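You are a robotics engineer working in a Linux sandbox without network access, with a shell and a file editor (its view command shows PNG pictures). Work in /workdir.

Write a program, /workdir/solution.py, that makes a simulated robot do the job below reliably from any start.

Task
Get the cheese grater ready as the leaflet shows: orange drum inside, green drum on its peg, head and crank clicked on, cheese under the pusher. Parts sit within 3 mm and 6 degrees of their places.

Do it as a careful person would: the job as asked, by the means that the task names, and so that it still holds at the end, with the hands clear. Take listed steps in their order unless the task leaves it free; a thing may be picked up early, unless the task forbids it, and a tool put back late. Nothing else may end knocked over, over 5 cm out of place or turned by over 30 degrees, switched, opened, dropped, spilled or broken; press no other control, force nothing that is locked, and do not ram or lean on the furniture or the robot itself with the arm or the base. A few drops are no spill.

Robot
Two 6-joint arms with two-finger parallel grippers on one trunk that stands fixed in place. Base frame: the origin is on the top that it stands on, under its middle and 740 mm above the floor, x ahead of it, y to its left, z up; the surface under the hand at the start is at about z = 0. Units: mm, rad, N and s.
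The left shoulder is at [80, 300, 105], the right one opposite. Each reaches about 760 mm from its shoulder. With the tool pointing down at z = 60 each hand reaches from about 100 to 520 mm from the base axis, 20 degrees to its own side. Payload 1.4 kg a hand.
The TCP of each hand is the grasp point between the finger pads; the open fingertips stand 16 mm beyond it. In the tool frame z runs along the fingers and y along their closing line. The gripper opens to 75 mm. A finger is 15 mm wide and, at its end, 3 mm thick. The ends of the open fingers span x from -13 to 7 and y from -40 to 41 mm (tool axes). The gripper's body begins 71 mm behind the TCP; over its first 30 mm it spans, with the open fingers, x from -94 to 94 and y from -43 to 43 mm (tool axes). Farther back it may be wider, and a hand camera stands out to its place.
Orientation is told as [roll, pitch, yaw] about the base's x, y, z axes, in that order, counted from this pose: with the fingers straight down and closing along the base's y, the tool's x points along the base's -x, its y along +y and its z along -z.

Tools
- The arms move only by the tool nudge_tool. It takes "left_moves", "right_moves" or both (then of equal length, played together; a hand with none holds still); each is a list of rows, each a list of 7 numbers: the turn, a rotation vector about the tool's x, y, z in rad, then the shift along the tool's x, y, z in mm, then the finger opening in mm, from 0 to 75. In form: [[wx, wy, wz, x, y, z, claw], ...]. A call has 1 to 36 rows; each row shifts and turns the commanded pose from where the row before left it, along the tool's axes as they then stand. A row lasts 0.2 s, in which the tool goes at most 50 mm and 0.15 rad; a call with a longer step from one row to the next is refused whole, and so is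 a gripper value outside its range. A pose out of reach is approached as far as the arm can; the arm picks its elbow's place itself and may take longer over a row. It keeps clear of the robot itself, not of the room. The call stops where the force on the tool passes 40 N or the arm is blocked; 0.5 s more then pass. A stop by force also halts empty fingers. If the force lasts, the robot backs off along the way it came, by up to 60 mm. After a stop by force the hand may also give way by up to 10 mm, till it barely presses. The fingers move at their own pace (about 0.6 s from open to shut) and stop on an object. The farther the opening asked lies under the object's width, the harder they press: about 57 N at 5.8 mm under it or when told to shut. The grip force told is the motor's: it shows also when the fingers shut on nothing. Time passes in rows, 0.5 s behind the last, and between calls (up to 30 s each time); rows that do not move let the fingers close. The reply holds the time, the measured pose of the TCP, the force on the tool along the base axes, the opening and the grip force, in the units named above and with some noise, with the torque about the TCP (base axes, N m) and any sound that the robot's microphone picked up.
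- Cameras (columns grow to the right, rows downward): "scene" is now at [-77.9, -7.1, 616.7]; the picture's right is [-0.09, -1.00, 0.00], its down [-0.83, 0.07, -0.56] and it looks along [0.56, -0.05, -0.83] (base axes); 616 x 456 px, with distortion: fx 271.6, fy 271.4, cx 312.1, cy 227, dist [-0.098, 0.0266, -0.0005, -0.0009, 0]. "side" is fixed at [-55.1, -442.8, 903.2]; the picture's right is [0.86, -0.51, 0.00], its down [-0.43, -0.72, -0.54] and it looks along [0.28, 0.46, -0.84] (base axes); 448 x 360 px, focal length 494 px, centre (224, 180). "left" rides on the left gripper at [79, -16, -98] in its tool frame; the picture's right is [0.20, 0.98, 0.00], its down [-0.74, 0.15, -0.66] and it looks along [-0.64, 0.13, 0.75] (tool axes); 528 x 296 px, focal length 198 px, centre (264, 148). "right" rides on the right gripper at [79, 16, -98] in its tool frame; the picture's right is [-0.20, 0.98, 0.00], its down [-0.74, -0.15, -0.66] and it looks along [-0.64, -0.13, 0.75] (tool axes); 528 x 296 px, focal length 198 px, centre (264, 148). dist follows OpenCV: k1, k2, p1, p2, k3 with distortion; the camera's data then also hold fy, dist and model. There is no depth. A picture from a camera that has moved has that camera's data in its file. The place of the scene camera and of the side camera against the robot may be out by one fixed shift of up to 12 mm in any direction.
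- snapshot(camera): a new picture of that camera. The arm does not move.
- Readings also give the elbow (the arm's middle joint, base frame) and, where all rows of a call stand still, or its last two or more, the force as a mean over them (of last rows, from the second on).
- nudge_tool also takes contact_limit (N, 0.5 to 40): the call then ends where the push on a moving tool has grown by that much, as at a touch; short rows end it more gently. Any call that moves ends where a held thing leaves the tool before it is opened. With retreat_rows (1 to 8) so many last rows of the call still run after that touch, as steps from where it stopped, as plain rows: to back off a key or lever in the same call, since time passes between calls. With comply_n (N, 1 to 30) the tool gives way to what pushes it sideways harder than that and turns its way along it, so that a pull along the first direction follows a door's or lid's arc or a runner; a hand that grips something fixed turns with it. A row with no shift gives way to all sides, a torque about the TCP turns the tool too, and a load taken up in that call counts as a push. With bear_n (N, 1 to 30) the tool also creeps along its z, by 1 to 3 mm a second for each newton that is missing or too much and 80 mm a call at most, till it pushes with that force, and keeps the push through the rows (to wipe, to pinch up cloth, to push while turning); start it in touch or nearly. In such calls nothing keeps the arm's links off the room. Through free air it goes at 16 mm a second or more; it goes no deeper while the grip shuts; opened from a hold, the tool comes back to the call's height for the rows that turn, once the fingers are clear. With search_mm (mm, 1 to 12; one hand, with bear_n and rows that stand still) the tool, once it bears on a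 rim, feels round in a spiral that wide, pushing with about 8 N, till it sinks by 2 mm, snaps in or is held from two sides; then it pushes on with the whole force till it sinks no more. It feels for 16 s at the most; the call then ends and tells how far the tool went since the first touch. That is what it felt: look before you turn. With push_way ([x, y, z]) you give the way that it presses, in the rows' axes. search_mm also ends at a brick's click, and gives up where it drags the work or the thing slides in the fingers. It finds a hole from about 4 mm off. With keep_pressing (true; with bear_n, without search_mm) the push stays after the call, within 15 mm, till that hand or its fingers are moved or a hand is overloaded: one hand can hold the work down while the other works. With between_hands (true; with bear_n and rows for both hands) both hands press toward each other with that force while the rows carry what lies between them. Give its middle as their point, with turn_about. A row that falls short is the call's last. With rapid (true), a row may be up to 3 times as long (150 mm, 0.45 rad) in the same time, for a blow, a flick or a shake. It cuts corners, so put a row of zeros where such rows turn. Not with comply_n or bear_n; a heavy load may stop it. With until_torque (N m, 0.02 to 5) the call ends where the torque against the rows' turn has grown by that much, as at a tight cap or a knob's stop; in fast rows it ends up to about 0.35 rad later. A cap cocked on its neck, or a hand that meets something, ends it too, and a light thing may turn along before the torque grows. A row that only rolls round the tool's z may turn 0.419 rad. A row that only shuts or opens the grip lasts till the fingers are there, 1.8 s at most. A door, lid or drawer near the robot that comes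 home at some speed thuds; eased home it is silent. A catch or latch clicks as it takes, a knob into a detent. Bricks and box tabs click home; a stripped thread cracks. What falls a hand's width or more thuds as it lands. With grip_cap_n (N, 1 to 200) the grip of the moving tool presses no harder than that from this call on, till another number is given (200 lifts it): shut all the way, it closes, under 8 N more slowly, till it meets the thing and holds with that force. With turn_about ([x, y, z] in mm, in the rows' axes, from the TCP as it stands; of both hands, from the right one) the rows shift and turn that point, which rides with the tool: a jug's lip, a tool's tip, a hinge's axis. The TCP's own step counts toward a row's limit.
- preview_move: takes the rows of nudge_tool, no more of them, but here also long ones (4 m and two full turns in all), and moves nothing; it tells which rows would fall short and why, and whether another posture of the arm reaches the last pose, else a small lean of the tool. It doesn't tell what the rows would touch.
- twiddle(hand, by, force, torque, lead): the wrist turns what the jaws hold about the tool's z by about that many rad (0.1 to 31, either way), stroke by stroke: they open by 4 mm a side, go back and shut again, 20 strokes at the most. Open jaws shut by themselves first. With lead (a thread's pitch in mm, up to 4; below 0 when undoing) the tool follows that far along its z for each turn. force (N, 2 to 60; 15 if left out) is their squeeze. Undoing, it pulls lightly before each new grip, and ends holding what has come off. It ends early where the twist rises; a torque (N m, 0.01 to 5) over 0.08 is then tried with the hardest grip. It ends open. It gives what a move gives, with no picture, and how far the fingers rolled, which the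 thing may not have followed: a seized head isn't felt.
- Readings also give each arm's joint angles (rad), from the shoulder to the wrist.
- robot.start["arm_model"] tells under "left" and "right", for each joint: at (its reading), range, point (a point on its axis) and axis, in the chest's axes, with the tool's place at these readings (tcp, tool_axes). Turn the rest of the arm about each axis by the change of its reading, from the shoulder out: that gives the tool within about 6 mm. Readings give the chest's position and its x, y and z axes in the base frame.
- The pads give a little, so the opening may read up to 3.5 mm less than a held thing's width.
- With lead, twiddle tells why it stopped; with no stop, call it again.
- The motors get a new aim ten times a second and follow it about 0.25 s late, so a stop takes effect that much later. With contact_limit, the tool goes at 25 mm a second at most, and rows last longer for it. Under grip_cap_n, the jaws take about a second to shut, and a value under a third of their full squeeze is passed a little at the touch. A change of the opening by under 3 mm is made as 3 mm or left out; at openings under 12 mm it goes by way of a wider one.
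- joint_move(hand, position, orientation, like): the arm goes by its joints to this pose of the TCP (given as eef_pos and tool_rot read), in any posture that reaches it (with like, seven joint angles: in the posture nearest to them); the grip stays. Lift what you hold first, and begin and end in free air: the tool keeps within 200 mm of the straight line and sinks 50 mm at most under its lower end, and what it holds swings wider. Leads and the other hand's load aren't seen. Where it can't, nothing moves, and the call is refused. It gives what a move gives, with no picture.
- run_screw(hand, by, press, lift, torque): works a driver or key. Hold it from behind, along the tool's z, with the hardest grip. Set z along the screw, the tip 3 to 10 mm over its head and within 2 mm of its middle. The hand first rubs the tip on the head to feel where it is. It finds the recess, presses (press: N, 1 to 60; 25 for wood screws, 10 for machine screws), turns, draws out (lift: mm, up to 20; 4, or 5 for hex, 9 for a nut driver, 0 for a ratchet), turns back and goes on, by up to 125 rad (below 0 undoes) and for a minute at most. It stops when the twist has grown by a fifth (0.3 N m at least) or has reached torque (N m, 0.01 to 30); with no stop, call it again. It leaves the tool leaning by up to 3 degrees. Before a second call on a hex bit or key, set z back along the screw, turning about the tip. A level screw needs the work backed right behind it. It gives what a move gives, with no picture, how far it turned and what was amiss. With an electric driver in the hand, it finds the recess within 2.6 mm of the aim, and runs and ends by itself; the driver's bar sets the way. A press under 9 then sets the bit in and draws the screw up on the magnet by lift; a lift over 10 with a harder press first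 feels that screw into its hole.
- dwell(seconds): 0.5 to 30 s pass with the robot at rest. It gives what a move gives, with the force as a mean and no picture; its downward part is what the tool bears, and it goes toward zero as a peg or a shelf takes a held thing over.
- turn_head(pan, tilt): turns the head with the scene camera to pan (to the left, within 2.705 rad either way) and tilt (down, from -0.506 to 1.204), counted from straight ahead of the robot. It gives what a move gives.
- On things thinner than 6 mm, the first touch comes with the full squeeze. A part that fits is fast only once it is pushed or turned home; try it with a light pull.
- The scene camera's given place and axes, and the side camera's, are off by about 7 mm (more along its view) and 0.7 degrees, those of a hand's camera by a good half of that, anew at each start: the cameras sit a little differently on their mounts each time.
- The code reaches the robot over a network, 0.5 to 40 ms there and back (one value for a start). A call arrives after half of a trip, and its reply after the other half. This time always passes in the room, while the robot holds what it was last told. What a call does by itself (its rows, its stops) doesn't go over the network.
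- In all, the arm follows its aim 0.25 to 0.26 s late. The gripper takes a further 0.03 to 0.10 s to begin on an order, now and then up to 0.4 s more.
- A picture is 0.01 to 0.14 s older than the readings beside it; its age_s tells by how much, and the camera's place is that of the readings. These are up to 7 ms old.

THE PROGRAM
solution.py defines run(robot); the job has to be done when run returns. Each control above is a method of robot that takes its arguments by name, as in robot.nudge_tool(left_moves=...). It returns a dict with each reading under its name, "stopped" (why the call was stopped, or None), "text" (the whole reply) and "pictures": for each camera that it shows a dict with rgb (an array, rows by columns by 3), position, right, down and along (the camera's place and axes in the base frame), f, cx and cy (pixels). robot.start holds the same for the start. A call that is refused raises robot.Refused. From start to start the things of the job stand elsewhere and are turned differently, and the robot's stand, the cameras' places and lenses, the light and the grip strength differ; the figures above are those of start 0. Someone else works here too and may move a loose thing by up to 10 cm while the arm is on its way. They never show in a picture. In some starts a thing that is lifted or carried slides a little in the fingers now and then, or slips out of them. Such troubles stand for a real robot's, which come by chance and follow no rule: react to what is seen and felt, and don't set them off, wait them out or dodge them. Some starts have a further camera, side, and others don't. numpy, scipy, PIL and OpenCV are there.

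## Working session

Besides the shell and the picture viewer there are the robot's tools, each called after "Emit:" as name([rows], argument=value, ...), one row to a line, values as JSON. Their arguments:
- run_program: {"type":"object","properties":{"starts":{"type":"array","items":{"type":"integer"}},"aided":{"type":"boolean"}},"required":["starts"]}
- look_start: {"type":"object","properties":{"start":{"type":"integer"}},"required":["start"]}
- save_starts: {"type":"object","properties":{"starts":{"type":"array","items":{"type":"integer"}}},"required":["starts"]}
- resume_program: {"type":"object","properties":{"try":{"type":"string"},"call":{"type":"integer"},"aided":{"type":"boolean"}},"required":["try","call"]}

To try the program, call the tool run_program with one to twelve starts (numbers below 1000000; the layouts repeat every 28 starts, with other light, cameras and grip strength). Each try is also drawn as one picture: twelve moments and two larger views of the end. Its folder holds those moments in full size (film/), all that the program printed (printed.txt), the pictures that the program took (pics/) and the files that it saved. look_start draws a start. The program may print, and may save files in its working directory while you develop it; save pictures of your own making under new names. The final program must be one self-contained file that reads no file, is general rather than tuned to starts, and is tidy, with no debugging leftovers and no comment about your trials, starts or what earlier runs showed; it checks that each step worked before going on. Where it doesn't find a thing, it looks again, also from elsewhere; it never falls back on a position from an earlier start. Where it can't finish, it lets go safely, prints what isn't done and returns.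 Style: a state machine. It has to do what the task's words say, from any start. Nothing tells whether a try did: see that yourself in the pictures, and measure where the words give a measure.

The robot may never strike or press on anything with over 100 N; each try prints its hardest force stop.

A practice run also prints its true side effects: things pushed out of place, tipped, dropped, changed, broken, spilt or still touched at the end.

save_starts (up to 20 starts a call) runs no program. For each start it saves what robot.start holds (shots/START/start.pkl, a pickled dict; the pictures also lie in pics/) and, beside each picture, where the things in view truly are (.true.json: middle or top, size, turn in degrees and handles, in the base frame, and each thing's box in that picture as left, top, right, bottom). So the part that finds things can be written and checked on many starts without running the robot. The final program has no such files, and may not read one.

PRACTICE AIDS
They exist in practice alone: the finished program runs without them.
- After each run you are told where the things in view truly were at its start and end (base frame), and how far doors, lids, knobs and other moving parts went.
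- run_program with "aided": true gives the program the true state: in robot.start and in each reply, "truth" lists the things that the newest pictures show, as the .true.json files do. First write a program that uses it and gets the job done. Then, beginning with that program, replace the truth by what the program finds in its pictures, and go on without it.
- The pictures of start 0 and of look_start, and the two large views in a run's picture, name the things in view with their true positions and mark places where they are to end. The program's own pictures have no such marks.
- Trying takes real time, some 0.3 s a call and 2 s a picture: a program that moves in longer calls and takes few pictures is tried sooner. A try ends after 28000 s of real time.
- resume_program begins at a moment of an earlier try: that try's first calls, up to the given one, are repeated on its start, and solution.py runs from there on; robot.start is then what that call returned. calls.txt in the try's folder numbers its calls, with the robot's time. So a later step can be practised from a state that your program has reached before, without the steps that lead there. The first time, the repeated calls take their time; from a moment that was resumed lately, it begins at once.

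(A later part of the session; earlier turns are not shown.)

```bash
cd /workdir; cat p/30_body* p/40_pictures* p/45_world*
```

```text
# ---------------------------------------------------------------- driving the arms

STIFFNESS = np.array([80.0, 80, 80, 10, 10, 10])
# How far friction makes each joint trail its aim, and how that grows with each N m that it bears.
FRICTION_LAG, LAG_PER_TORQUE = np.array([(3.9, 4.2, 4.2, 10, 7.3, 5.9), (1.2, 1.33, 1.0, 0, 6, 6)]) / 1000
FORCE_STEP = 2.0
Posture = namedtuple("Posture", "q way width torque")


class Trouble(Exception):
    """A step did not go as planned."""


class Stopped(Trouble):
    """The robot cut a move short."""


class NoWay(Trouble):
    """The planner sees no way to do something."""


class Arm:
    """One arm's readings, and what it has been told: joint angles, opening, and the force it is to exert."""

    def __init__(self, hand, reading):
        self.hand, self.way, self.trim = hand, np.zeros(6), np.zeros(6)
        self.force, self.force_now, self.force_at = np.zeros(3), np.zeros(3), np.zeros(3)
        self.read(reading)
        self.aim, self.goal, self.claw = self.q, self.q, min(OPEN, self.width)

    def read(self, reading):
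        tool = shift(reading[self.hand + "_eef_pos"])
        tool[:3, :3] = Rotation.from_euler("xyz", reading[self.hand + "_tool_rot"]).as_matrix() @ TOOL_DOWN[:3, :3]
        by_pose, by_joints = inverse(self.hand, tool), joints_from_reading(self.hand, reading[self.hand + "_joint angles"])
        self.q = by_joints + 0.7 * np.clip(by_pose - by_joints, -0.004, 0.004)
        self.width = reading[self.hand + "_grip_width"]

    def load(self, q):
        return joint_torques(self.hand, q, self.force_now, apply(forward(self.hand, q), self.force_at))

    def posture(self):
        return Posture(self.q, self.way, self.width, own_weight_torques(self.hand, self.q) - self.load(self.q))

    def row_to(self, before, q):
        """The row that brings the soft joints to q against friction and load."""
        self.goal, self.way = q, np.clip(self.way + (q - before) / 0.003, -1, 1)
        missing = self.force - self.force_now
        self.force_now = self.force_now + unit(missing) * min(norm(missing), FORCE_STEP)
        lag = FRICTION_LAG + LAG_PER_TORQUE * abs(own_weight_torques(self.hand, q) - self.load(q))
        aim = q + self.way * lag + self.load(q) / STIFFNESS + self.trim
        aim = np.clip(aim, JOINT_LOW + 0.012, JOINT_HIGH - 0.012)
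        while True:
            step = to_step(inv(forward(self.hand, self.aim)) @ forward(self.hand, aim))
            if norm(step[:3]) < 0.149 and norm(step[3:]) < 49.5:
                self.aim = aim
                return [*map(float, step), float(self.claw)]
            aim = aim + 0.1 * (self.aim - aim)


def paced(hand, corners, speed=1.0):
    """Joint angles, one set a row, along straight lines through the corners, starting and ending gently."""
    fine = np.vstack([np.linspace(a, b, 16)[:-1] for a, b in zip(corners, corners[1:])] + [corners[-1]])
    tools = forward(hand, fine)
    steps = to_step(inv(tools[:-1]) @ tools[1:])
    rows = np.max([norm(steps[:, :3]) / 0.125, norm(steps[:, 3:]) / 38, abs(np.diff(fine, axis=0)).max(1) / 0.18], axis=0)
    along = np.r_[0, np.cumsum(rows + 1e-9)] / speed
    n = int(along[-1] + 3) if along[-1] > 0.4 else 1
    pace = np.minimum(np.minimum(np.arange(1, n + 1), np.arange(n, 0, -1)), 3)
    marks = np.cumsum(pace) / pace.sum() * along[-1]
    return np.column_stack([np.interp(marks, along, column) for column in fine.T])


class Body:
    """The robot's controls."""

    def __init__(self, robot):
        self.robot, self.heard = robot, ""
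        self.arms = {hand: Arm(hand, robot.start) for hand in HANDS}
        self.gains = {camera: balancing_gains(data["rgb"]) for camera, data in robot.start["pictures"].items()}
        self.fixed_cameras = [camera for camera in self.gains if camera not in HANDS]

    def postures(self):
        return {hand: arm.posture() for hand, arm in self.arms.items()}

    def send(self, rows, **options):
        self.heard = ""
        try:
            reply = self.robot.nudge_tool(**{hand + "_moves": moves for hand, moves in rows.items()}, **options)
        except self.robot.Refused as refusal:
            raise Trouble(f"a move was refused: {refusal}") from None
        self.heard, stop = str(reply.get("heard")), reply["stopped"]
        for hand, arm in self.arms.items():
            arm.read(reply)
            if reply["stopped"] or any(key.startswith(hand) and "reach" in key for key in reply):
                if not stop and joint_distance(arm.q, arm.goal) > 20:
                    stop = f"the {hand} arm fell short"
                arm.aim, arm.goal, arm.force_now = arm.q, arm.q, np.zeros(3)
        if stop:
            raise Stopped(stop)

    def play(self, paths):
        """Runs the arms through their lists of joint angles together, while their forces build up, and rests for a row."""
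        ramps = {hand: [arm.goal] * math.ceil(norm(arm.force - arm.force_now) / FORCE_STEP - 0.01) for hand, arm in self.arms.items()}
        n = max(map(len, [*paths.values(), *ramps.values()])) + 1
        paths = {hand: path for hand, path in {**ramps, **paths}.items() if len(path)}
        paths = {hand: np.vstack([self.arms[hand].q, path, *[path[-1]] * (n - len(path))]) for hand, path in paths.items()}
        for first in range(0, n, 36):
            self.send({hand: [self.arms[hand].row_to(*path[k:k + 2]) for k in range(first, min(n, first + 36))]
                       for hand, path in paths.items()})

    def set_claw(self, hand, opening, squeeze=200):
        self.arms[hand].claw = float(opening)
        self.send({hand: [[0, 0, 0, 0, 0, 0, float(opening)]] * 3}, grip_cap_n=squeeze)

    def pictures(self, cameras):
        postures = self.postures()
        pictures = [Picture(camera, self.robot.snapshot(camera=camera)["pictures"][camera], self.gains[camera], postures)
                    for camera in cameras]
        for hand, arm in self.arms.items():
            arm.q = postures[hand].q
        return pictures


# ---------------------------------------------------------------- pictures

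# For each colour: the mean and the spread of its red-green and green-blue shares.
HUES = np.array([(.43, .045, .15, .04), (-.13, .24, .08, .09), (.28, .18, .07, .05), (.17, .24, .05, .06), (.03, .04, .035, .035),
                 (.07, .08, .06, .05), (.085, .09, .04, .035), (.08, .09, .04, .035), (.03, .04, .035, .035),
                 (.02, .01, .05, .04)], np.float32)
GLARING_YELLOW = np.array((.06, .19, .045, .035), np.float32)


def chroma(rgb):
    return (rgb[..., :2] - rgb[..., 1:]) / (rgb[..., :1] + rgb[..., 1:2] + rgb[..., 2:] + 15)


def likeness(shares, hue):
    gap = (shares - hue[..., :2]) / hue[..., 2:]
    return np.exp(-0.5 * (gap[..., 0] ** 2 + gap[..., 1] ** 2))


def balancing_gains(rgb):
    """Gains for a camera's three channels that give the wood in its picture the usual hue."""
    rgb = np.float32(rgb).reshape(-1, 3)
    wood = rgb[(likeness(chroma(rgb), HUES[WOOD]) > 0.35) & (rgb.sum(1) > 150)]
    if len(wood) < len(rgb) / 20:
        return np.ones(3, np.float32)
    return np.float32((0.427, 0.334, 0.239) / np.median(wood / wood.sum(1, keepdims=True), axis=0))


class Picture:
    """An undistorted, colour-balanced picture, with the camera's pose as read and the arms' postures at the time."""

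    def __init__(self, camera, data, gains, postures):
        self.camera, self.postures, self.f = camera, postures, data["f"]
        self.centre = np.array([data["cx"], data["cy"]]) - 0.5
        self.lens = np.array([[self.f, 0, self.centre[0]], [0, self.f, self.centre[1]], [0, 0, 1]])
        self.rgb = np.float32(data["rgb"]) * gains
        if "dist" in data:
            bent = self.lens + np.diag([0, data["fy"] - self.f, 0])
            self.rgb = cv2.undistort(self.rgb, bent, np.array(data["dist"], float), None, self.lens)
        self.size = np.array(self.rgb.shape[1::-1])
        self.given = shift(data["position"])
        self.given[:3, :3] = Rotation.from_matrix(np.column_stack([data["right"], data["down"], data["along"]])).as_matrix()
        if camera in HANDS:
            postures[camera] = postures[camera]._replace(q=inverse(camera, self.given @ inv(CAMERA[camera])))
        self.robot_depth, self.marked_from = None, SAME

    def pixels(self, points):
        return points[..., :2] / np.maximum(points[..., 2:], 1) * self.f + self.centre

    def paint(self, canvas, mesh, T, value, faces=True):
        """Fills the silhouette of a mesh whose pose in the camera's frame is T."""
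        corners = apply(T, mesh.vertices)[mesh.faces[mesh.facing(inv(T)[:3, 3]) & faces]]
        for triangle in np.int32(self.pixels(corners[corners[..., 2].max(1) > 10]).round()):
            cv2.fillConvexPoly(canvas, triangle, value)

    def mark_robot(self, balls, radii, tool):
        """Notes for each pixel the depth from which the robot blocks the view; all is given in the camera's frame."""
        depth = np.full(self.rgb.shape[:2], 1e4, np.float32)
        across = unit(cross(balls, Y))
        rims = circle(1, 0, 12)[:, :2] @ np.stack([across, cross(across, unit(balls))], 1) * radii[:, None, None]
        rims = np.int32(self.pixels(balls[:, None] + rims))
        for k in np.argsort(-balls[:, 2]):
            if balls[k, 2] > radii[k] / 2:
                cv2.fillConvexPoly(depth, rims[k], balls[k, 2])
        if self.camera in HANDS:
            self.paint(depth, gripper_mesh(self.postures[self.camera].width), tool, 140)
        self.robot_depth = cv2.erode(depth, np.ones((7, 7)))

    def shows(self, pixels, depth):
        u, v = np.clip(pixels.round(), 0, self.size - 1).astype(int).T
        return (depth > 10) & (pixels > 2).all(1) & (pixels < self.size - 3).all(1) & (depth < self.robot_depth[v, u])

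    def colours_at(self, pixels):
        return cv2.remap(self.rgb, np.float32(pixels), None, cv2.INTER_LINEAR, borderMode=cv2.BORDER_REPLICATE)

    def colour_map(self, colour):
        """How much each pixel speaks for a colour. White and the board are told by their brightness too, and the leaflet
        by there being no wood to see where it stands."""
        shares, light = chroma(self.rgb), self.rgb.sum(-1)
        alike, wood = likeness(shares, HUES[colour]), likeness(shares, HUES[WOOD]) > 0.55
        if colour == YELLOW:
            alike = np.maximum(alike, likeness(shares, GLARING_YELLOW) * (light > 480))
        light /= np.percentile(np.r_[light[wood], 300], 90)
        special = {WHITE: np.clip(2 * alike ** 2 * np.clip(light / 0.3 - 1, 0, 1) - 0.2, 0, 1), WOOD: wood,
                   BEECH: wood * np.clip((light - 0.75) / 0.4, -1, 1), PAPER: np.where(wood, -2, alike)}
        return np.float32(special.get(colour, np.clip(2 * alike - 0.2, 0, 1)))

    def find_edges(self, pixels, normals, colours, outline, reach):
        """How far along each outward normal the likeliest edge of that colour lies, and how clear it is (0 to 1)."""
        steps = np.arange(-reach - 3, reach + 4)
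        line = pixels[:, None] + normals[:, None] * steps[:, None]
        profile = sum(self.colours_at(line + aside * normals[:, None, ::-1] * (1, -1)) for aside in (-1, 0, 1)) / 3
        shares, light = chroma(profile), np.log(profile.sum(-1) + 30)
        contrast = np.hypot(light[:, 4:-2] - light[:, 2:-4], 4 * norm(shares[:, 4:-2] - shares[:, 2:-4]))
        slope = norm(profile[:, 2:] - profile[:, :-2])
        alike = likeness(shares, HUES[colours, None])
        merit = contrast / (contrast + 0.25) * (slope[:, 2:-2] >= slope[:, 1:-3]) * (slope[:, 2:-2] > slope[:, 3:-1])
        merit *= (0.1 + np.sqrt(alike[:, 1:-5])) * np.where(outline[:, None], 1.2 - 0.7 * alike[:, 5:-1], 1)
        i, k = np.arange(len(pixels)), (merit * np.exp(-(steps[3:-3] / reach) ** 2)).argmax(1)
        a, b, c = slope[i, k + 1], slope[i, k + 2], slope[i, k + 3]
        offset = steps[k + 3] + np.clip((a - c) / (2 * (a - 2 * b + c) - 1e-6), -0.5, 0.5)
        return offset, np.clip(2 * merit[i, k] - 0.1, 0, 1) * (contrast[i, k] > 0.08)


# ---------------------------------------------------------------- the estimate of where everything is

# What is unknown of each arm, six numbers apiece, with their spreads: the joints' zero points, their sag under torque,
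# their play, what changes from posture to posture, and the poses of the arm's base and of its camera's mount.
ARM_ERRORS = {"zero": np.array([0.3, 0.3, 0.3, 2.6, 0.9, 2.4]) * DEG,
              "sag": np.array([0.02, 0.04, 0.04, 0.3, 0.3, 0.2]) * DEG,
              "play": np.full(6, 0.08 * DEG),
              "drift": np.array([0.08, 0.08, 0.08, 0.2, 0.2, 0.2]) * DEG,
              "base": np.array([0.25 * DEG, 0.3 * DEG, 0.1 * DEG, 10, 3.5, 2]),
              "mount": np.array([0.3 * DEG, 0.3 * DEG, 0.3 * DEG, 2.1, 2.1, 3.8])}
USUAL_ERRORS = {"sag": np.array([0, 0, 0, 0.2, 0.2, 0.2]) * DEG, "play": 0.13 * DEG, "base": (0, -0.85 * DEG, 0, 0, 0, 0)}
FIXED_CAMERA_ERRORS = np.array([0.6 * DEG, 0.6 * DEG, 0.6 * DEG, 7, 7, 9])
EDGE_BIAS, SIZE_BIAS = spread(0.25 * DEG, 0.15), 0.8
CREEP, PLAY, JOLT = spread(0.1 * DEG, 0.1), spread(1.5 * DEG, 1.2), spread(4 * DEG, 4)
SLIP, SLIDE = np.array([0, 1.5 * DEG, 0, 1, 0, 1]), np.array([0.6 * DEG, 0.6 * DEG, 4 * DEG, 4, 4, 1.5])
SURE_FIT, FAIR_FIT, POOR_FIT = 0.78, 0.5, 0.38

Score = namedtuple("Score", "count share")
Thing = namedtuple("Thing", "mesh pose motion")
Match = namedtuple("Match", "weight pull count clear")


class World:
    """A Kalman filter over the errors of arms and cameras and over the parts' poses, fed with edges seen in pictures.

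    A part's pose is kept against its parent: a hand, another part, or None for the table. A `motion` tells how a frame
    moves with each of the filter's numbers.
    """

    def __init__(self, fixed_cameras):
        spreads = {(hand, kind): value for hand in HANDS for kind, value in ARM_ERRORS.items()}
        spreads.update({camera: FIXED_CAMERA_ERRORS for camera in fixed_cameras}, **{name: np.zeros(6) for name in SHAPES})
        self.slots = {key: slice(6 * k, 6 * k + 6) for k, key in enumerate(spreads)}
        self.covariance = np.diag(np.concatenate(list(spreads.values())) ** 2)
        self.errors = np.zeros(len(self.covariance))
        for hand in HANDS:
            for kind, value in USUAL_ERRORS.items():
                self.errors[self.slots[hand, kind]] = value
        self.accepted = self.errors.copy()
        self.local, self.lost, self.parent, self.postures, self.walls = {}, {}, {}, {}, np.full(2, np.inf)

    def error(self, *key):
        return self.errors[self.slots[key if len(key) > 1 else key[0]]]

    def motion(self, rows):
        motion = np.zeros((len(self.errors), 6))
        for key, value in rows.items():
            motion[self.slots[key]] = value
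        return motion

    def base(self, hand):
        """What takes an arm's nominal frames to the true ones."""
        return about(BASE[hand][:3, 3], from_step(self.error(hand, "base")))

    def joint_errors(self, hand, posture):
        """How far the joints stand from their readings, and the share of each kind of error in that."""
        shares = {"zero": np.ones(6), "drift": np.ones(6), "sag": posture.torque,
                  "play": np.clip(posture.torque / 0.1 - posture.way, -1, 1)}
        return sum(share * self.error(hand, kind) for kind, share in shares.items()), shares

    def frame(self, key, postures):
        """Pose and motion of a hand's tool or of a part."""
        if key is None:
            return SAME, self.motion({})
        if key in HANDS:
            off, shares = self.joint_errors(key, postures[key])
            q = postures[key].q + off
            axes = joint_twists(key, q)
            rows = {(key, kind): share[:, None] * axes for kind, share in shares.items()}
            return self.base(key) @ forward(key, q), self.motion({(key, "base"): twists(BASE[key]), **rows})
        above, motion = self.frame(self.parent[key], postures)
        centre = SHAPES[key].mesh.centre
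        T = above @ self.local[key] @ about(centre, from_step(self.error(key)))
        return T, motion + self.motion({key: twists(T @ shift(centre))})

    def pose(self, key):
        return self.frame(key, self.postures)[0]

    def carrier(self, name):
        """The hand that carries a part, if any."""
        return self.carrier(self.parent[name]) if name in self.local else name

    def camera(self, picture):
        if picture.camera in HANDS:
            tool, motion = self.frame(picture.camera, picture.postures)
            key, mount = (picture.camera, "mount"), tool @ CAMERA[picture.camera]
        else:
            key, mount, motion = picture.camera, picture.given, 0
        return mount @ from_step(self.error(key)), motion + self.motion({key: twists(mount)})

    def family(self, name):
        """A part and all that sit on it."""
        return [name] + [each for child in self.parent if self.parent[child] == name for each in self.family(child)]

    def put(self, name, T, doubt):
        """Sets a part, with what sat on it, on the table anew, forgetting all that was known of its pose."""
        slot = self.slots[name]
        self.local.update({each: self.lost.pop(each) for each in self.family(name) if each in self.lost})
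        self.local[name], self.parent[name] = T, None
        self.errors[slot] = self.accepted[slot] = self.covariance[slot] = self.covariance[:, slot] = 0
        self.loosen(name, doubt)

    def forget(self, name):
        """Takes a part and what sits on it out of the world, noting where it was."""
        if name in self.local:
            self.attach(name, None)
            self.lost.update({each: self.local.pop(each) for each in self.family(name)})

    def loosen(self, key, doubt, axes=None):
        """Adds doubt to six of the numbers. That of a part may be given along other axes than its own."""
        ways = np.diag(doubt)
        if axes is not None:
            ways = ways @ twists(axes) @ inv(twists(self.pose(key) @ shift(SHAPES[key].mesh.centre)))
        self.covariance[self.slots[key], self.slots[key]] += ways.T @ ways

    def shake(self, name, doubt, slip):
        """Allows for a part having moved and, if it is held, having slid and swivelled between the fingers."""
        self.loosen(name, doubt)
        if self.parent[name] in HANDS:
            self.loosen(name, slip * SLIP, self.pose(self.parent[name]))

    def jolt(self, name):
        """Allows for a part having been knocked. One that lies on the table by itself then slides along it."""
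        if self.parent[name] or name in self.parent.values():
            self.shake(name, JOLT, 4)
        else:
            self.loosen(name, SLIDE, shift(apply(self.pose(name), SHAPES[name].mesh.centre)))
        if self.carrier(name):
            self.loosen((self.carrier(name), "drift"), 3 * ARM_ERRORS["drift"])

    def attach(self, name, parent):
        """Leaves a part where it is, but from now on it moves with another parent."""
        T, motion = self.frame(name, self.postures)
        above, carried = self.frame(parent, self.postures)
        slot, change = self.slots[name], np.eye(len(self.errors))
        change[slot] = ((motion - carried) @ inv(motion[slot])).T
        self.local[name], self.parent[name] = inv(above) @ T, parent
        self.errors[slot] = self.accepted[slot] = 0
        self.covariance = change @ self.covariance @ change.T

    def guide(self, name):
        """Takes in that a part which has slid well into its seat is held in line by it, but for some play."""
        seat = SEATS[name]
        (T, motion), (host, carried) = self.frame(name, self.postures), self.frame(seat.host, self.postures)
        tip = SHAPES[name].twin_near(T, host @ seat.pose) @ shift(seat.tip)
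        off, across = to_step(inv(host @ seat.pose @ shift(seat.tip)) @ tip), [0, 1, 3, 4]
        if seat.push and abs(off[5]) < seat.depth - 8 and norm(off[:2]) < 0.25 and norm(off[3:5]) < 12:
            slopes = ((motion - carried) @ inv(twists(tip)))[:, across]
            gain = self.covariance @ slopes @ inv(slopes.T @ self.covariance @ slopes + np.diag(PLAY[across] ** 2))
            self.accepted = self.errors - gain @ off[across]
            self.errors, self.covariance = self.accepted.copy(), self.covariance - gain @ slopes.T @ self.covariance

    def follow(self, postures):
        """Takes note that the arms have moved."""
        for hand, old in self.postures.items():
            slot, kept = self.slots[hand, "drift"], math.exp(-norm(postures[hand].q - old.q) / 0.4)
            self.errors[slot] = self.accepted[slot] = self.errors[slot] * kept
            self.covariance[slot] *= kept
            self.covariance[:, slot] *= kept
            self.loosen((hand, "drift"), ARM_ERRORS["drift"] * math.sqrt(1 - kept ** 2))
            self.loosen((hand, "drift"), ARM_ERRORS["sag"] * (postures[hand].torque - old.torque) * kept)
        self.postures = postures

    def mark_robot(self, picture):
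        to_camera, balls, radii = inv(self.camera(picture)[0]), [], []
        if norm(to_step(to_camera @ picture.marked_from) / spread(0.005, 2)) < 1:
            return
        picture.marked_from = inv(to_camera)
        for hand, posture in picture.postures.items():
            in_tool = PALM_BALLS[:0] if hand == picture.camera else hand_balls(hand, posture.width)
            centres, sizes = robot_balls(hand, posture.q + self.joint_errors(hand, posture)[0], in_tool)
            balls.append(apply(to_camera @ self.base(hand), centres))
            radii.append(sizes)
        tool = self.frame(picture.camera if picture.camera in HANDS else None, picture.postures)[0]
        picture.mark_robot(np.vstack([*balls, apply(to_camera, TRUNK_BALLS[:, :3])]),
                           np.concatenate([*radii, TRUNK_BALLS[:, 3]]), to_camera @ tool)

    def things(self, picture):
        things = {name: Thing(SHAPES[name].mesh, *self.frame(name, picture.postures)) for name in self.local}
        things.update({hand: Thing(gripper_mesh(picture.postures[hand].width), *self.frame(hand, picture.postures))
                       for hand in HANDS})
        return things

    def visible_edges(self, picture, names):
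        """For each named thing in view, the edge samples that nothing hides."""
        self.mark_robot(picture)
        camera, things, found = self.camera(picture)[0], self.things(picture), {}
        for name in names:
            mesh, T = things[name].mesh, inv(camera) @ things[name].pose
            if apply(T, mesh.centre)[2] < -mesh.radius:
                continue
            points, ways, faces, outline = mesh.edge_samples(inv(T)[:3, 3], (3 if mesh.radius < 200 else 6) / picture.f)
            seen = apply(T, points)
            keep = picture.shows(picture.pixels(seen), seen[:, 2] - (25 if name in HANDS else 0))
            if name in HANDS:
                keep &= outline & (points[:, 2] > -50)
            for other in things.values():
                if keep.any():
                    back = inv(other.pose) @ camera
                    keep[keep] = ~other.mesh.hides(back[:3, 3], apply(back, seen[keep]))
            if keep.sum() >= 8:
                found[name] = points[keep], ways[keep], mesh.colours[faces[keep]], outline[keep]
        return found

    def match(self, picture, camera, name, edges, narrowing):
        """Looks for a thing's edges near where they should be: what that says of the filter's numbers."""
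        points, ways, colours, outline = edges
        pose, motion = self.frame(name, picture.postures)
        middle = points.mean(0)
        motion = (motion - camera[1]) @ inv(twists(pose @ shift(middle)))
        T = inv(camera[0]) @ pose
        seen = apply(T, points)
        pixels, depth = picture.pixels(seen), np.maximum(seen[:, 2:], 10)
        normals = unit(picture.pixels(apply(T, points + 0.1 * ways)) - pixels)[:, ::-1] * (-1, 1)
        slopes = np.c_[normals, -(normals * seen[:, :2] / depth).sum(1)] * picture.f / depth @ T[:3, :3]
        slopes = np.c_[cross(points - middle, slopes), slopes]
        unsure = math.sqrt((slopes @ (motion.T @ self.covariance @ motion) * slopes).sum(1).mean() + 0.1)
        reach = max(3, round(min(3 * unsure, 30) * narrowing))
        offsets, clear = picture.find_edges(pixels, normals, colours, outline, reach)
        if name not in HANDS:
            clear *= picture.shows(pixels + normals * offsets[:, None], depth[:, 0])
        scale = reach / 4
        weights = clear / (scale ** 2 + offsets ** 2) / 4
        weight = slopes.T @ (slopes * weights[:, None])
        ranging = np.r_[0, 0, 0, seen.mean(0) @ T[:3, :3]] * SIZE_BIAS / norm(pixels.std(0))
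        bias = np.diag(EDGE_BIAS * max(1, depth.mean() / 130)) ** 2 + np.outer(ranging, ranging)
        trust = motion @ inv(np.eye(6) + weight @ bias)
        return Match(trust @ weight @ motion.T, trust @ (slopes.T @ (weights * offsets)), len(points),
                     (np.minimum(2 * clear, 1) * (abs(offsets) < 1.3)).sum())

    def fit(self, pictures, names, rounds=7, first=1.0):
        """Moves the estimate till the named things' edges lie on those in the pictures.

        Returns the weight of that evidence, and for each thing its count of edge samples and the share that was found.
        """
        for k in range(rounds):
            if k % 3 == 0:
                views = [self.visible_edges(picture, names) for picture in pictures]
            weight, pull, tally = np.zeros_like(self.covariance), 0, {name: np.zeros(2) for name in names}
            for picture, view in zip(pictures, views):
                camera = self.camera(picture)
                for name, edges in view.items():
                    match = self.match(picture, camera, name, edges, first * (0.1 / first) ** (k / (rounds - 2)))
                    weight, pull = weight + match.weight, pull + match.pull
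                    tally[name] += match.count, match.clear
            pull = pull + weight @ (self.errors - self.accepted)
            self.errors = self.accepted + self.covariance @ np.linalg.solve(np.eye(len(pull)) + weight @ self.covariance, pull)
        return weight, {name: Score(count, clear / (count + 5)) for name, (count, clear) in tally.items()}

    def accept(self, weight):
        """Keeps the last fit."""
        covariance = self.covariance @ inv(np.eye(len(weight)) + weight @ self.covariance)
        self.covariance, self.accepted = (covariance + covariance.T) / 2, self.errors.copy()

    def reject(self):
        self.errors = self.accepted.copy()

    def update(self, pictures, watched):
        """Takes in new pictures, allowing for a jolt to the watched parts and to those that they sit on.

        Returns each thing's count and share of edges.
        """
        names = [*HANDS, *(name for name in self.local if name != "leaflet")]
        watched = [name for name in self.local if set(self.family(name)) & set(watched)]
        for name in self.local.keys() - SCENERY:
            self.shake(name, CREEP, 0.3)
        trial = deepcopy(self)
        for name in watched:
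            trial.jolt(name)
        for name in filter(self.local.__contains__, SEATS):
            if SEATS[name].host in self.local:
                self.guide(name)
                trial.guide(name)
        scores = self.fit(pictures, names)[1]
        for name, score in trial.fit(pictures, names, 9)[1].items() if watched else ():
            if name in watched and score.share > scores[name].share + 0.8 / math.sqrt(score.count + 1):
                self.jolt(name)
                self.errors[self.slots[name]], scores[name] = trial.error(name), score
        self.accept(self.fit(pictures, [name for name in names if scores[name].share > POOR_FIT], 4, first=0.2)[0])
        return scores
```

```bash
cd /workdir; cat p/50_finding* p/60_space*
```

```text
# ---------------------------------------------------------------- finding things

CELL, CELLS, FIRST_CELL = 6.0, (28, 226, 136), np.array([-30.0, -620, 0])


def colour_volume(world, pictures, colour):
    """For each cell over the table (by z, y, x), the share of the pictures that show that colour there."""
    total = np.zeros((*CELLS, 2), np.float32)
    for picture in pictures:
        world.mark_robot(picture)
        camera = world.camera(picture)[0]
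        to_camera, alike = inv(camera), picture.colour_map(colour)
        covered, explained = np.zeros((2, *alike.shape), np.uint8)
        for name in set(world.local) - {"board"}:
            mesh, T = SHAPES[name].mesh, to_camera @ world.frame(name, picture.postures)[0]
            picture.paint(covered, mesh, T, 1)
            picture.paint(explained, mesh, T, 1, likeness(HUES[mesh.colours, :2], HUES[colour]) > 0.25)
        rays = np.dstack([*np.indices(alike.shape)[::-1], np.ones(alike.shape)]) @ (camera[:3, :3] @ inv(picture.lens)).T
        ground = camera[:2, 3] + rays[..., :2] * camera[2, 3] / np.maximum(-rays[..., 2:], 0.01)
        free = (rays[..., 2] < -0.2) & (ground < world.walls).all(-1) & (picture.robot_depth > 5e3)
        counts = np.where(covered, np.maximum(alike, 0), 1) * (free & (cv2.dilate(explained, np.ones((5, 5))) == 0))
        layers = np.dstack([alike * counts, counts])
        for k in range(CELLS[0]):
            plane = picture.lens @ (to_camera @ shift(FIRST_CELL + k * CELL * Z))[:3, [0, 1, 3]] * (CELL, CELL, 1)
            total[k] += cv2.warpPerspective(layers, plane, CELLS[:0:-1], flags=cv2.INTER_LINEAR | cv2.WARP_INVERSE_MAP)
    return total[..., 0] / (total[..., 1] + 1)


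def find_walls(world, pictures):
    """The table's wood ends at the walls ahead and to the left."""
    wood = colour_volume(world, pictures, WOOD)[0]
    ends = [np.flatnonzero(ndimage.minimum_filter1d(np.percentile(wood, 80, axis), 5) > 0.4)[-1] + 2 for axis in (0, 1)]
    world.walls = FIRST_CELL[:2] + CELL * np.array(ends)


def template(mesh, rest):
    """Points on a resting part that should show its colours and points beside it that should not, with their weights."""
    points, faces = mesh.surface_samples(4000)
    points, normals, colours = apply(rest, points), mesh.normals[faces] @ rest[:3, :3].T, mesh.colours[faces]
    outward = np.maximum((normals * (points - apply(rest, mesh.centre))).sum(1), 0)
    on = np.where(normals[:, 2] > 0.5, 4, normals[:, 2] > -0.5) * (colours != GREY)
    beside = (abs(normals[:, 2]) < 0.5) * outward * (colours != GREY)
    on, beside = (np.searchsorted(np.cumsum(w), (np.arange(n) + 0.5) / n * w.sum()) for w, n in ((on, 90), (beside, 60)))
    rarity = np.bincount(colours[on])[colours[on]] ** -0.5
    return (np.vstack([points[on] - 2 * normals[on], points[beside] + 12 * normals[beside]]), colours[np.r_[on, beside]],
            np.r_[rarity / rarity.sum(), np.full(60, -0.7 / 60)])


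def distinct(shape, poses, distance, angle):
    kept = []
    for T in poses:
        if all(np.any(np.array(shape.mismatch(T, other)) > (distance, angle)) for other in kept):
            kept.append(T)
            yield T


def likely_poses(world, pictures, name):
    """Resting poses of a part, those that go best with the colours in the pictures first."""
    shape, found = SHAPES[name], []
    pad = int(shape.mesh.radius / CELL) + 4
    volumes = {colour: np.pad(colour_volume(world, pictures, colour), ((0, 0), (pad, pad), (pad, pad)))
               for colour in set(shape.mesh.colours) - {GREY}}
    sunk = np.zeros(CELLS[1:], np.float32)
    if "board" in world.local and name not in SCENERY:
        floor = FIRST_CELL + CELL * grid([0], *map(range, CELLS[1:]))[:, ::-1]
        sunk.flat = SHAPES["board"].distance(world.pose("board"), floor) < -10
    for rest in shape.rests:
        points, colours, weights = template(shape.solid, rest)
        for turned in distinct(shape, all_round(24 * math.ceil(shape.mesh.radius / 100)) @ rest, 5, 0.01):
            for height in (0,) if name in SCENERY else (0, BOARD_TOP, BOARD_TOP + PLATE_TOP):
                T = shift(0, 0, height) @ turned
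                cells = (apply(T @ inv(rest), points) / CELL).round().astype(int) + (pad, pad, 0)
                score = -sunk * (height == 0)
                for (i, j, k), colour, weight in zip(cells, colours, weights):
                    if 0 <= k < CELLS[0]:
                        cv2.scaleAdd(volumes[colour][k, j:j + CELLS[1], i:i + CELLS[2]], weight, score, score)
                for _ in range(2):
                    _, best, _, place = cv2.minMaxLoc(score)
                    found.append((best, shift(FIRST_CELL + CELL * np.r_[place, 0]) @ T))
                    cv2.circle(score, place, 10, -1, -1)
    return distinct(shape, [T for _, T in sorted(found, key=lambda item: -item[0])], 25, 0.5)


def first_doubt(name):
    return np.array([0, 0, 0.025, 5, 5, 0]) if name in SCENERY else spread(0.1, 6)


def try_poses(world, pictures, name, guesses):
    """Fits a thing at each guess till one is sure; returns the share of its edges found at the best, and that pose."""
    trials = []
    for T in guesses:
        world.put(name, T, first_doubt(name))
        counts, shares = np.transpose(list(world.fit(pictures, world.family(name), 9)[1].values()))
        trials.append((shares @ counts / (counts.sum() + 10), world.pose(name)))
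        world.reject()
        if trials[-1][0] > SURE_FIT:
            break
    return max(trials, key=lambda trial: trial[0])


def locate(world, pictures, name):
    """Searches the pictures for a missing thing and sets it where it fits best, if it fits fairly anywhere."""
    guesses = [world.lost[name]] if name in world.lost else []
    if name in SEATS and SEATS[name].host in world.local:
        guesses.append(place_of(world, name))
    guesses += islice(likely_poses(world, pictures, name), 4 + 2 * len(SHAPES[name].rests))
    share, T = try_poses(world, pictures, name, guesses)
    if share < SURE_FIT:
        slides = shift(np.outer(range(-72, 73, 18) if name in SCENERY else (), X))
        variants = distinct(SHAPES[name], T @ np.vstack([about(SHAPES[name].mesh.centre, all_round(4)), slides]), 5, 0.1)
        share, T = max((share, T), try_poses(world, pictures, name, variants), key=lambda trial: trial[0])
    world.put(name, T, first_doubt(name))
    if share < FAIR_FIT:
        world.forget(name)
    return name in world.local


def locate_in_hand(world, pictures, name):
    """Searches the pictures for a held part that has slid down or swivelled between the fingers."""
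    hand = world.parent[name]
    tool, T = world.pose(hand), world.pose(name)
    down = tool[:3, 1] * tool[2, 1] - Z
    guesses = [shift(down * drop) @ tool @ turn("y", angle) @ inv(tool) @ T for angle in (0, 0.3, -0.3) for drop in range(0, 41, 10)]
    share, T = try_poses(deepcopy(world), pictures, name, guesses)
    if share > FAIR_FIT:
        world.put(name, T, first_doubt(name))
        world.attach(name, hand)


def tell_from_lookalike(world, pictures, name):
    """Turns a part into its look-alike pose if that fits the pictures clearly better."""
    T = world.pose(name)
    (share, _), (better, turned) = (try_poses(deepcopy(world), pictures, name, [guess]) for guess in (T, T @ LOOKALIKES[name]))
    if better > max(share, FAIR_FIT) + 0.08:
        world.put(name, turned, first_doubt(name))
        world.accept(world.fit(pictures, [name], first=0.3)[0])


def find_everything(fixed_cameras, pictures):
    """First sight of the table. With each thing that is found, the errors of arms and cameras are worked out afresh."""
    world = World(fixed_cameras)
    world.follow(pictures[-1].postures)
    for hand in HANDS:
        world.accept(world.fit([picture for picture in pictures if picture.camera == hand][:3], [hand])[0])
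    sketch = deepcopy(world)
    for name in SHAPES:
        if name == "leaflet":
            find_walls(sketch, pictures)
            world.walls = sketch.walls
        if locate(sketch, pictures, name):
            world.put(name, sketch.pose(name), 2 * first_doubt(name))
            early = len(world.local) < 4
            weight = world.fit(pictures, list(world.local), 12 if early else 3, first=1 if early else 0.1)[0]
            sketch = deepcopy(world)
            sketch.accept(weight)
    return sketch


# ---------------------------------------------------------------- free space and routes

MIRROR = {hand: np.array([s, 1, 1, 1, s, s]) for hand, s in SIDE.items()}
PARKED = np.array([-0.1, -0.67, 1.7, 1.42, 0.12, -0.82])
OVERVIEWS = np.array([(0.14, 0.3, 1.28, 1.42, -0.6, 1.9), (-1.04, -0.3, 1.69, 1.42, -0.21, 0.91),
                      (-1.18, -0.33, 1.67, 1.42, 0.63, -1.89), (-0.43, -0.18, 0.99, 1.33, -0.14, -1.65),
                      (-0.42, 0.33, 0.81, 1.09, -0.5, -1.9), (-0.38, -0.7, 2.02, 1.42, 0.66, -1.9), PARKED])
TALLEST_PART, NEAREST_WALLS, LEAST_WRIST_REACH, PARKING_ROOM = 160.0, np.array([660.0, 430]), 40.0, 25.0


def is_parked(hand, q):
    return abs(q - PARKED * MIRROR[hand]).max() < 0.1


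def ball_gaps(points, balls):
    """Distance from each point to the nearest of some balls."""
    points, centres = np.float32(points), np.float32(balls[..., :3])
    squares = norm(points)[..., None] ** 2 + norm(centres)[..., None, :] ** 2 - 2 * points @ np.swapaxes(centres, -1, -2)
    return (np.sqrt(np.maximum(squares, 0)) - np.float32(balls[..., None, :, 3])).min(-1)


def part_balls(name, T):
    return np.c_[apply(T, SHAPES[name].points), np.full(len(SHAPES[name].points), 2)]


class Space:
    """One arm's true kinematics and all that is in its way; `other` is the posture of the other arm, if not the present."""

    def __init__(self, world, hand, other=None):
        self.hand, self.base, self.zero = hand, world.base(hand), world.joint_errors(hand, world.postures[hand])[0]
        self.things = {name: world.pose(name) for name in world.local if world.carrier(name) != hand}
        self.floor, self.walls = (0, world.walls - 12) if self.things else (TALLEST_PART, NEAREST_WALLS)
        self.load = np.vstack([np.zeros((0, 4)), *[part_balls(name, inv(world.pose(hand)) @ world.pose(name))
                                                   for name in world.local if world.carrier(name) == hand]])
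        self.balls = TRUNK_BALLS
        self.avoid_other(world, world.postures[OTHER[hand]].q if other is None else other)

    def avoid_other(self, world, q):
        hand = OTHER[self.hand]
        centres, radii = robot_balls(hand, q + world.error(hand, "zero"), hand_balls(hand, world.postures[hand].width))
        self.balls = np.vstack([self.balls, np.c_[apply(world.base(hand), centres), radii + PARKING_ROOM * is_parked(hand, q)]])

    def but(self, **things):
        """The same space with some things elsewhere, or gone where the pose is None."""
        space = copy(self)
        space.things = {name: T for name, T in {**self.things, **things}.items() if T is not None}
        return space

    def joints(self, tools):
        return inverse(self.hand, inv(self.base) @ tools) - self.zero

    def joints_leaning(self, tools):
        """Joint angles for tool poses, with the tool leaning outward a little where the wrist cannot bend far enough."""
        q = self.joints(tools)
        pivot = shift(tools[..., :3, 3]) @ turn("z", q[..., 0])
        return self.joints(pivot @ turn("y", np.clip(1.6 * (JOINT_HIGH[3] - 0.045 - q[..., 3]), -0.2, 0)) @ inv(pivot) @ tools)

    def tool(self, q):
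        return self.base @ forward(self.hand, q + self.zero)

    def gaps(self, points, radii, close=()):
        """Room around balls. Things that may come close, and the table with its board, seem several times as far."""
        flat, radii = points.reshape(-1, 3), np.broadcast_to(radii, points.shape[:-1]).ravel()
        gaps = np.minimum((flat[:, 2] - self.floor - radii) * (4 if "board" in close else 1), (self.walls - flat[:, :2]).min(1) - radii)
        for name, T in self.things.items():
            shape = SHAPES[name]
            near = np.flatnonzero((abs(apply(inv(T), flat) - shape.mesh.centre) - shape.mesh.half).max(1) - radii < 60)
            gaps[near] = np.minimum(gaps[near], (shape.distance(T, flat[near]) - radii[near]) * (4 if name in close else 1))
        return gaps.reshape(points.shape[:-1])

    def clearance(self, q, opening, close=(), loaded=False):
        """Least room around the arm for each row of joint angles."""
        in_tool = hand_balls(self.hand, opening)
        centres, radii = robot_balls(self.hand, q + self.zero, np.vstack([in_tool, self.load]) if loaded else in_tool)
        centres = apply(self.base, centres)
        upper, tool = len(ARM_BALLS[1]), sum(map(len, ARM_BALLS.values()))
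        own = np.dstack([centres[:, :upper + 3], np.broadcast_to(radii[:upper + 3], (len(q), upper + 3))])
        wrist = link_frames(self.hand, q * (0, 1, 1, 1, 1, 1))[4][:, 0, 3] - BASE[self.hand][0, 3]
        as_read = apply(forward(self.hand, q), in_tool[..., :3])
        as_read[..., 1] = abs(as_read[..., 1])
        return np.min([wrist - LEAST_WRIST_REACH, self.gaps(centres[:, upper - 2:], radii[upper - 2:], close).min(1),
                       (ball_gaps(centres[:, upper - 1:], self.balls) - radii[upper - 1:]).min(1),
                       (ball_gaps(centres[:, tool:], own) - radii[tool:]).min(1),
                       (ARM_FOOT.distance(BASE["left"], as_read).T - in_tool[..., 3]).min(1)], axis=0)

    def route(self, start, goal, opening):
        """Corners of a way for the arm and its load that keeps well clear of things, except where its ends do not."""
        rng, ends = np.random.default_rng(0), np.array([start, goal])
        room_at_ends = self.clearance(ends, opening, loaded=True)

        def toll(a, b):
            q = np.linspace(a, b, int(joint_distance(a, b) / 12) + 3)
            room = self.clearance(q, opening, loaded=True)
            needed = (room_at_ends - 2 + margin / 150 * joint_distance(q[:, None], ends)).min(1)
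            return np.inf if (room < np.minimum(needed, margin)).any() else np.maximum(50 - room, 0).sum() * 0.8

        def scatter(count, width):
            nodes = start + rng.uniform(-0.2, 1.2, (count, 1)).clip(0, 1) * (goal - start)
            nodes += rng.uniform(0.1, 1, (count, 1)) * rng.normal((0, -0.35, -0.25, 0, 0, 0), width / JOINT_LEVERS, (count, 6))
            return np.clip(nodes, JOINT_LOW + 0.06, JOINT_HIGH - 0.06)

        raised = self.joints_leaning(np.vstack([shift(0, 0, up) @ self.tool(ends) @ shift(0, 0, -back)
                                                for up, back in ((40, 0), (90, 0), (0, 50))]))
        usual = np.vstack([np.clip(raised, JOINT_LOW + 0.04, JOINT_HIGH - 0.04), PARKED * MIRROR[self.hand], scatter(60, 90)])
        for margin, hard in ((20, False), (20, True), (10, True)):
            nodes = explore(ends, scatter(700, 300), toll) if hard else usual[self.clearance(usual, opening, loaded=True) > 12]
            corners = cheapest_way(np.vstack([ends, *nodes]), toll)
            if corners is not None:
                return corners
        raise NoWay(f"no free way for the {self.hand} arm")


def explore(ends, targets, toll):
    """Grows trees of free ways from both ends toward the targets; returns the nodes of the first two ways that meet."""
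    def nearest(tree, q):
        return tree[joint_distance(np.array([way[-1] for way in tree]), q).argmin()]

    trees = [[[end]] for end in ends]
    for target in targets:
        trees.reverse()
        way = nearest(trees[0], target)
        node = way[-1] + (target - way[-1]) * 130 / max(130, joint_distance(target, way[-1]))
        if toll(way[-1], node) < np.inf:
            trees[0].append(way + [node])
            other = nearest(trees[1], node)
            if toll(node, other[-1]) < np.inf:
                return [*way[1:], node, *other[1:]]
    return []


def cheapest_way(nodes, toll):
    """The nodes that lead from the first to the second. A leg's toll is asked only once the leg lies on the best way."""
    costs = joint_distance(nodes[:, None], nodes) + 120
    asked, best = np.zeros(costs.shape, bool), (np.inf, None)
    for attempt in range(250):
        total, before = dijkstra(costs, indices=0, return_predecessors=True)
        if total[1] >= best[0] or (attempt > 40 and best[1] is not None):
            break
        way = [1]
        while way[0] != 0:
            way.insert(0, before[way[0]])
        for a, b in zip(way, way[1:]):
            if not asked[a, b]:
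                asked[a, b] = asked[b, a] = True
                costs[a, b] = costs[b, a] = costs[a, b] + toll(nodes[a], nodes[b])
        best = min(best, (costs[way[:-1], way[1:]].sum(), nodes[way[1:]]), key=lambda option: option[0])
    return best[1]
```

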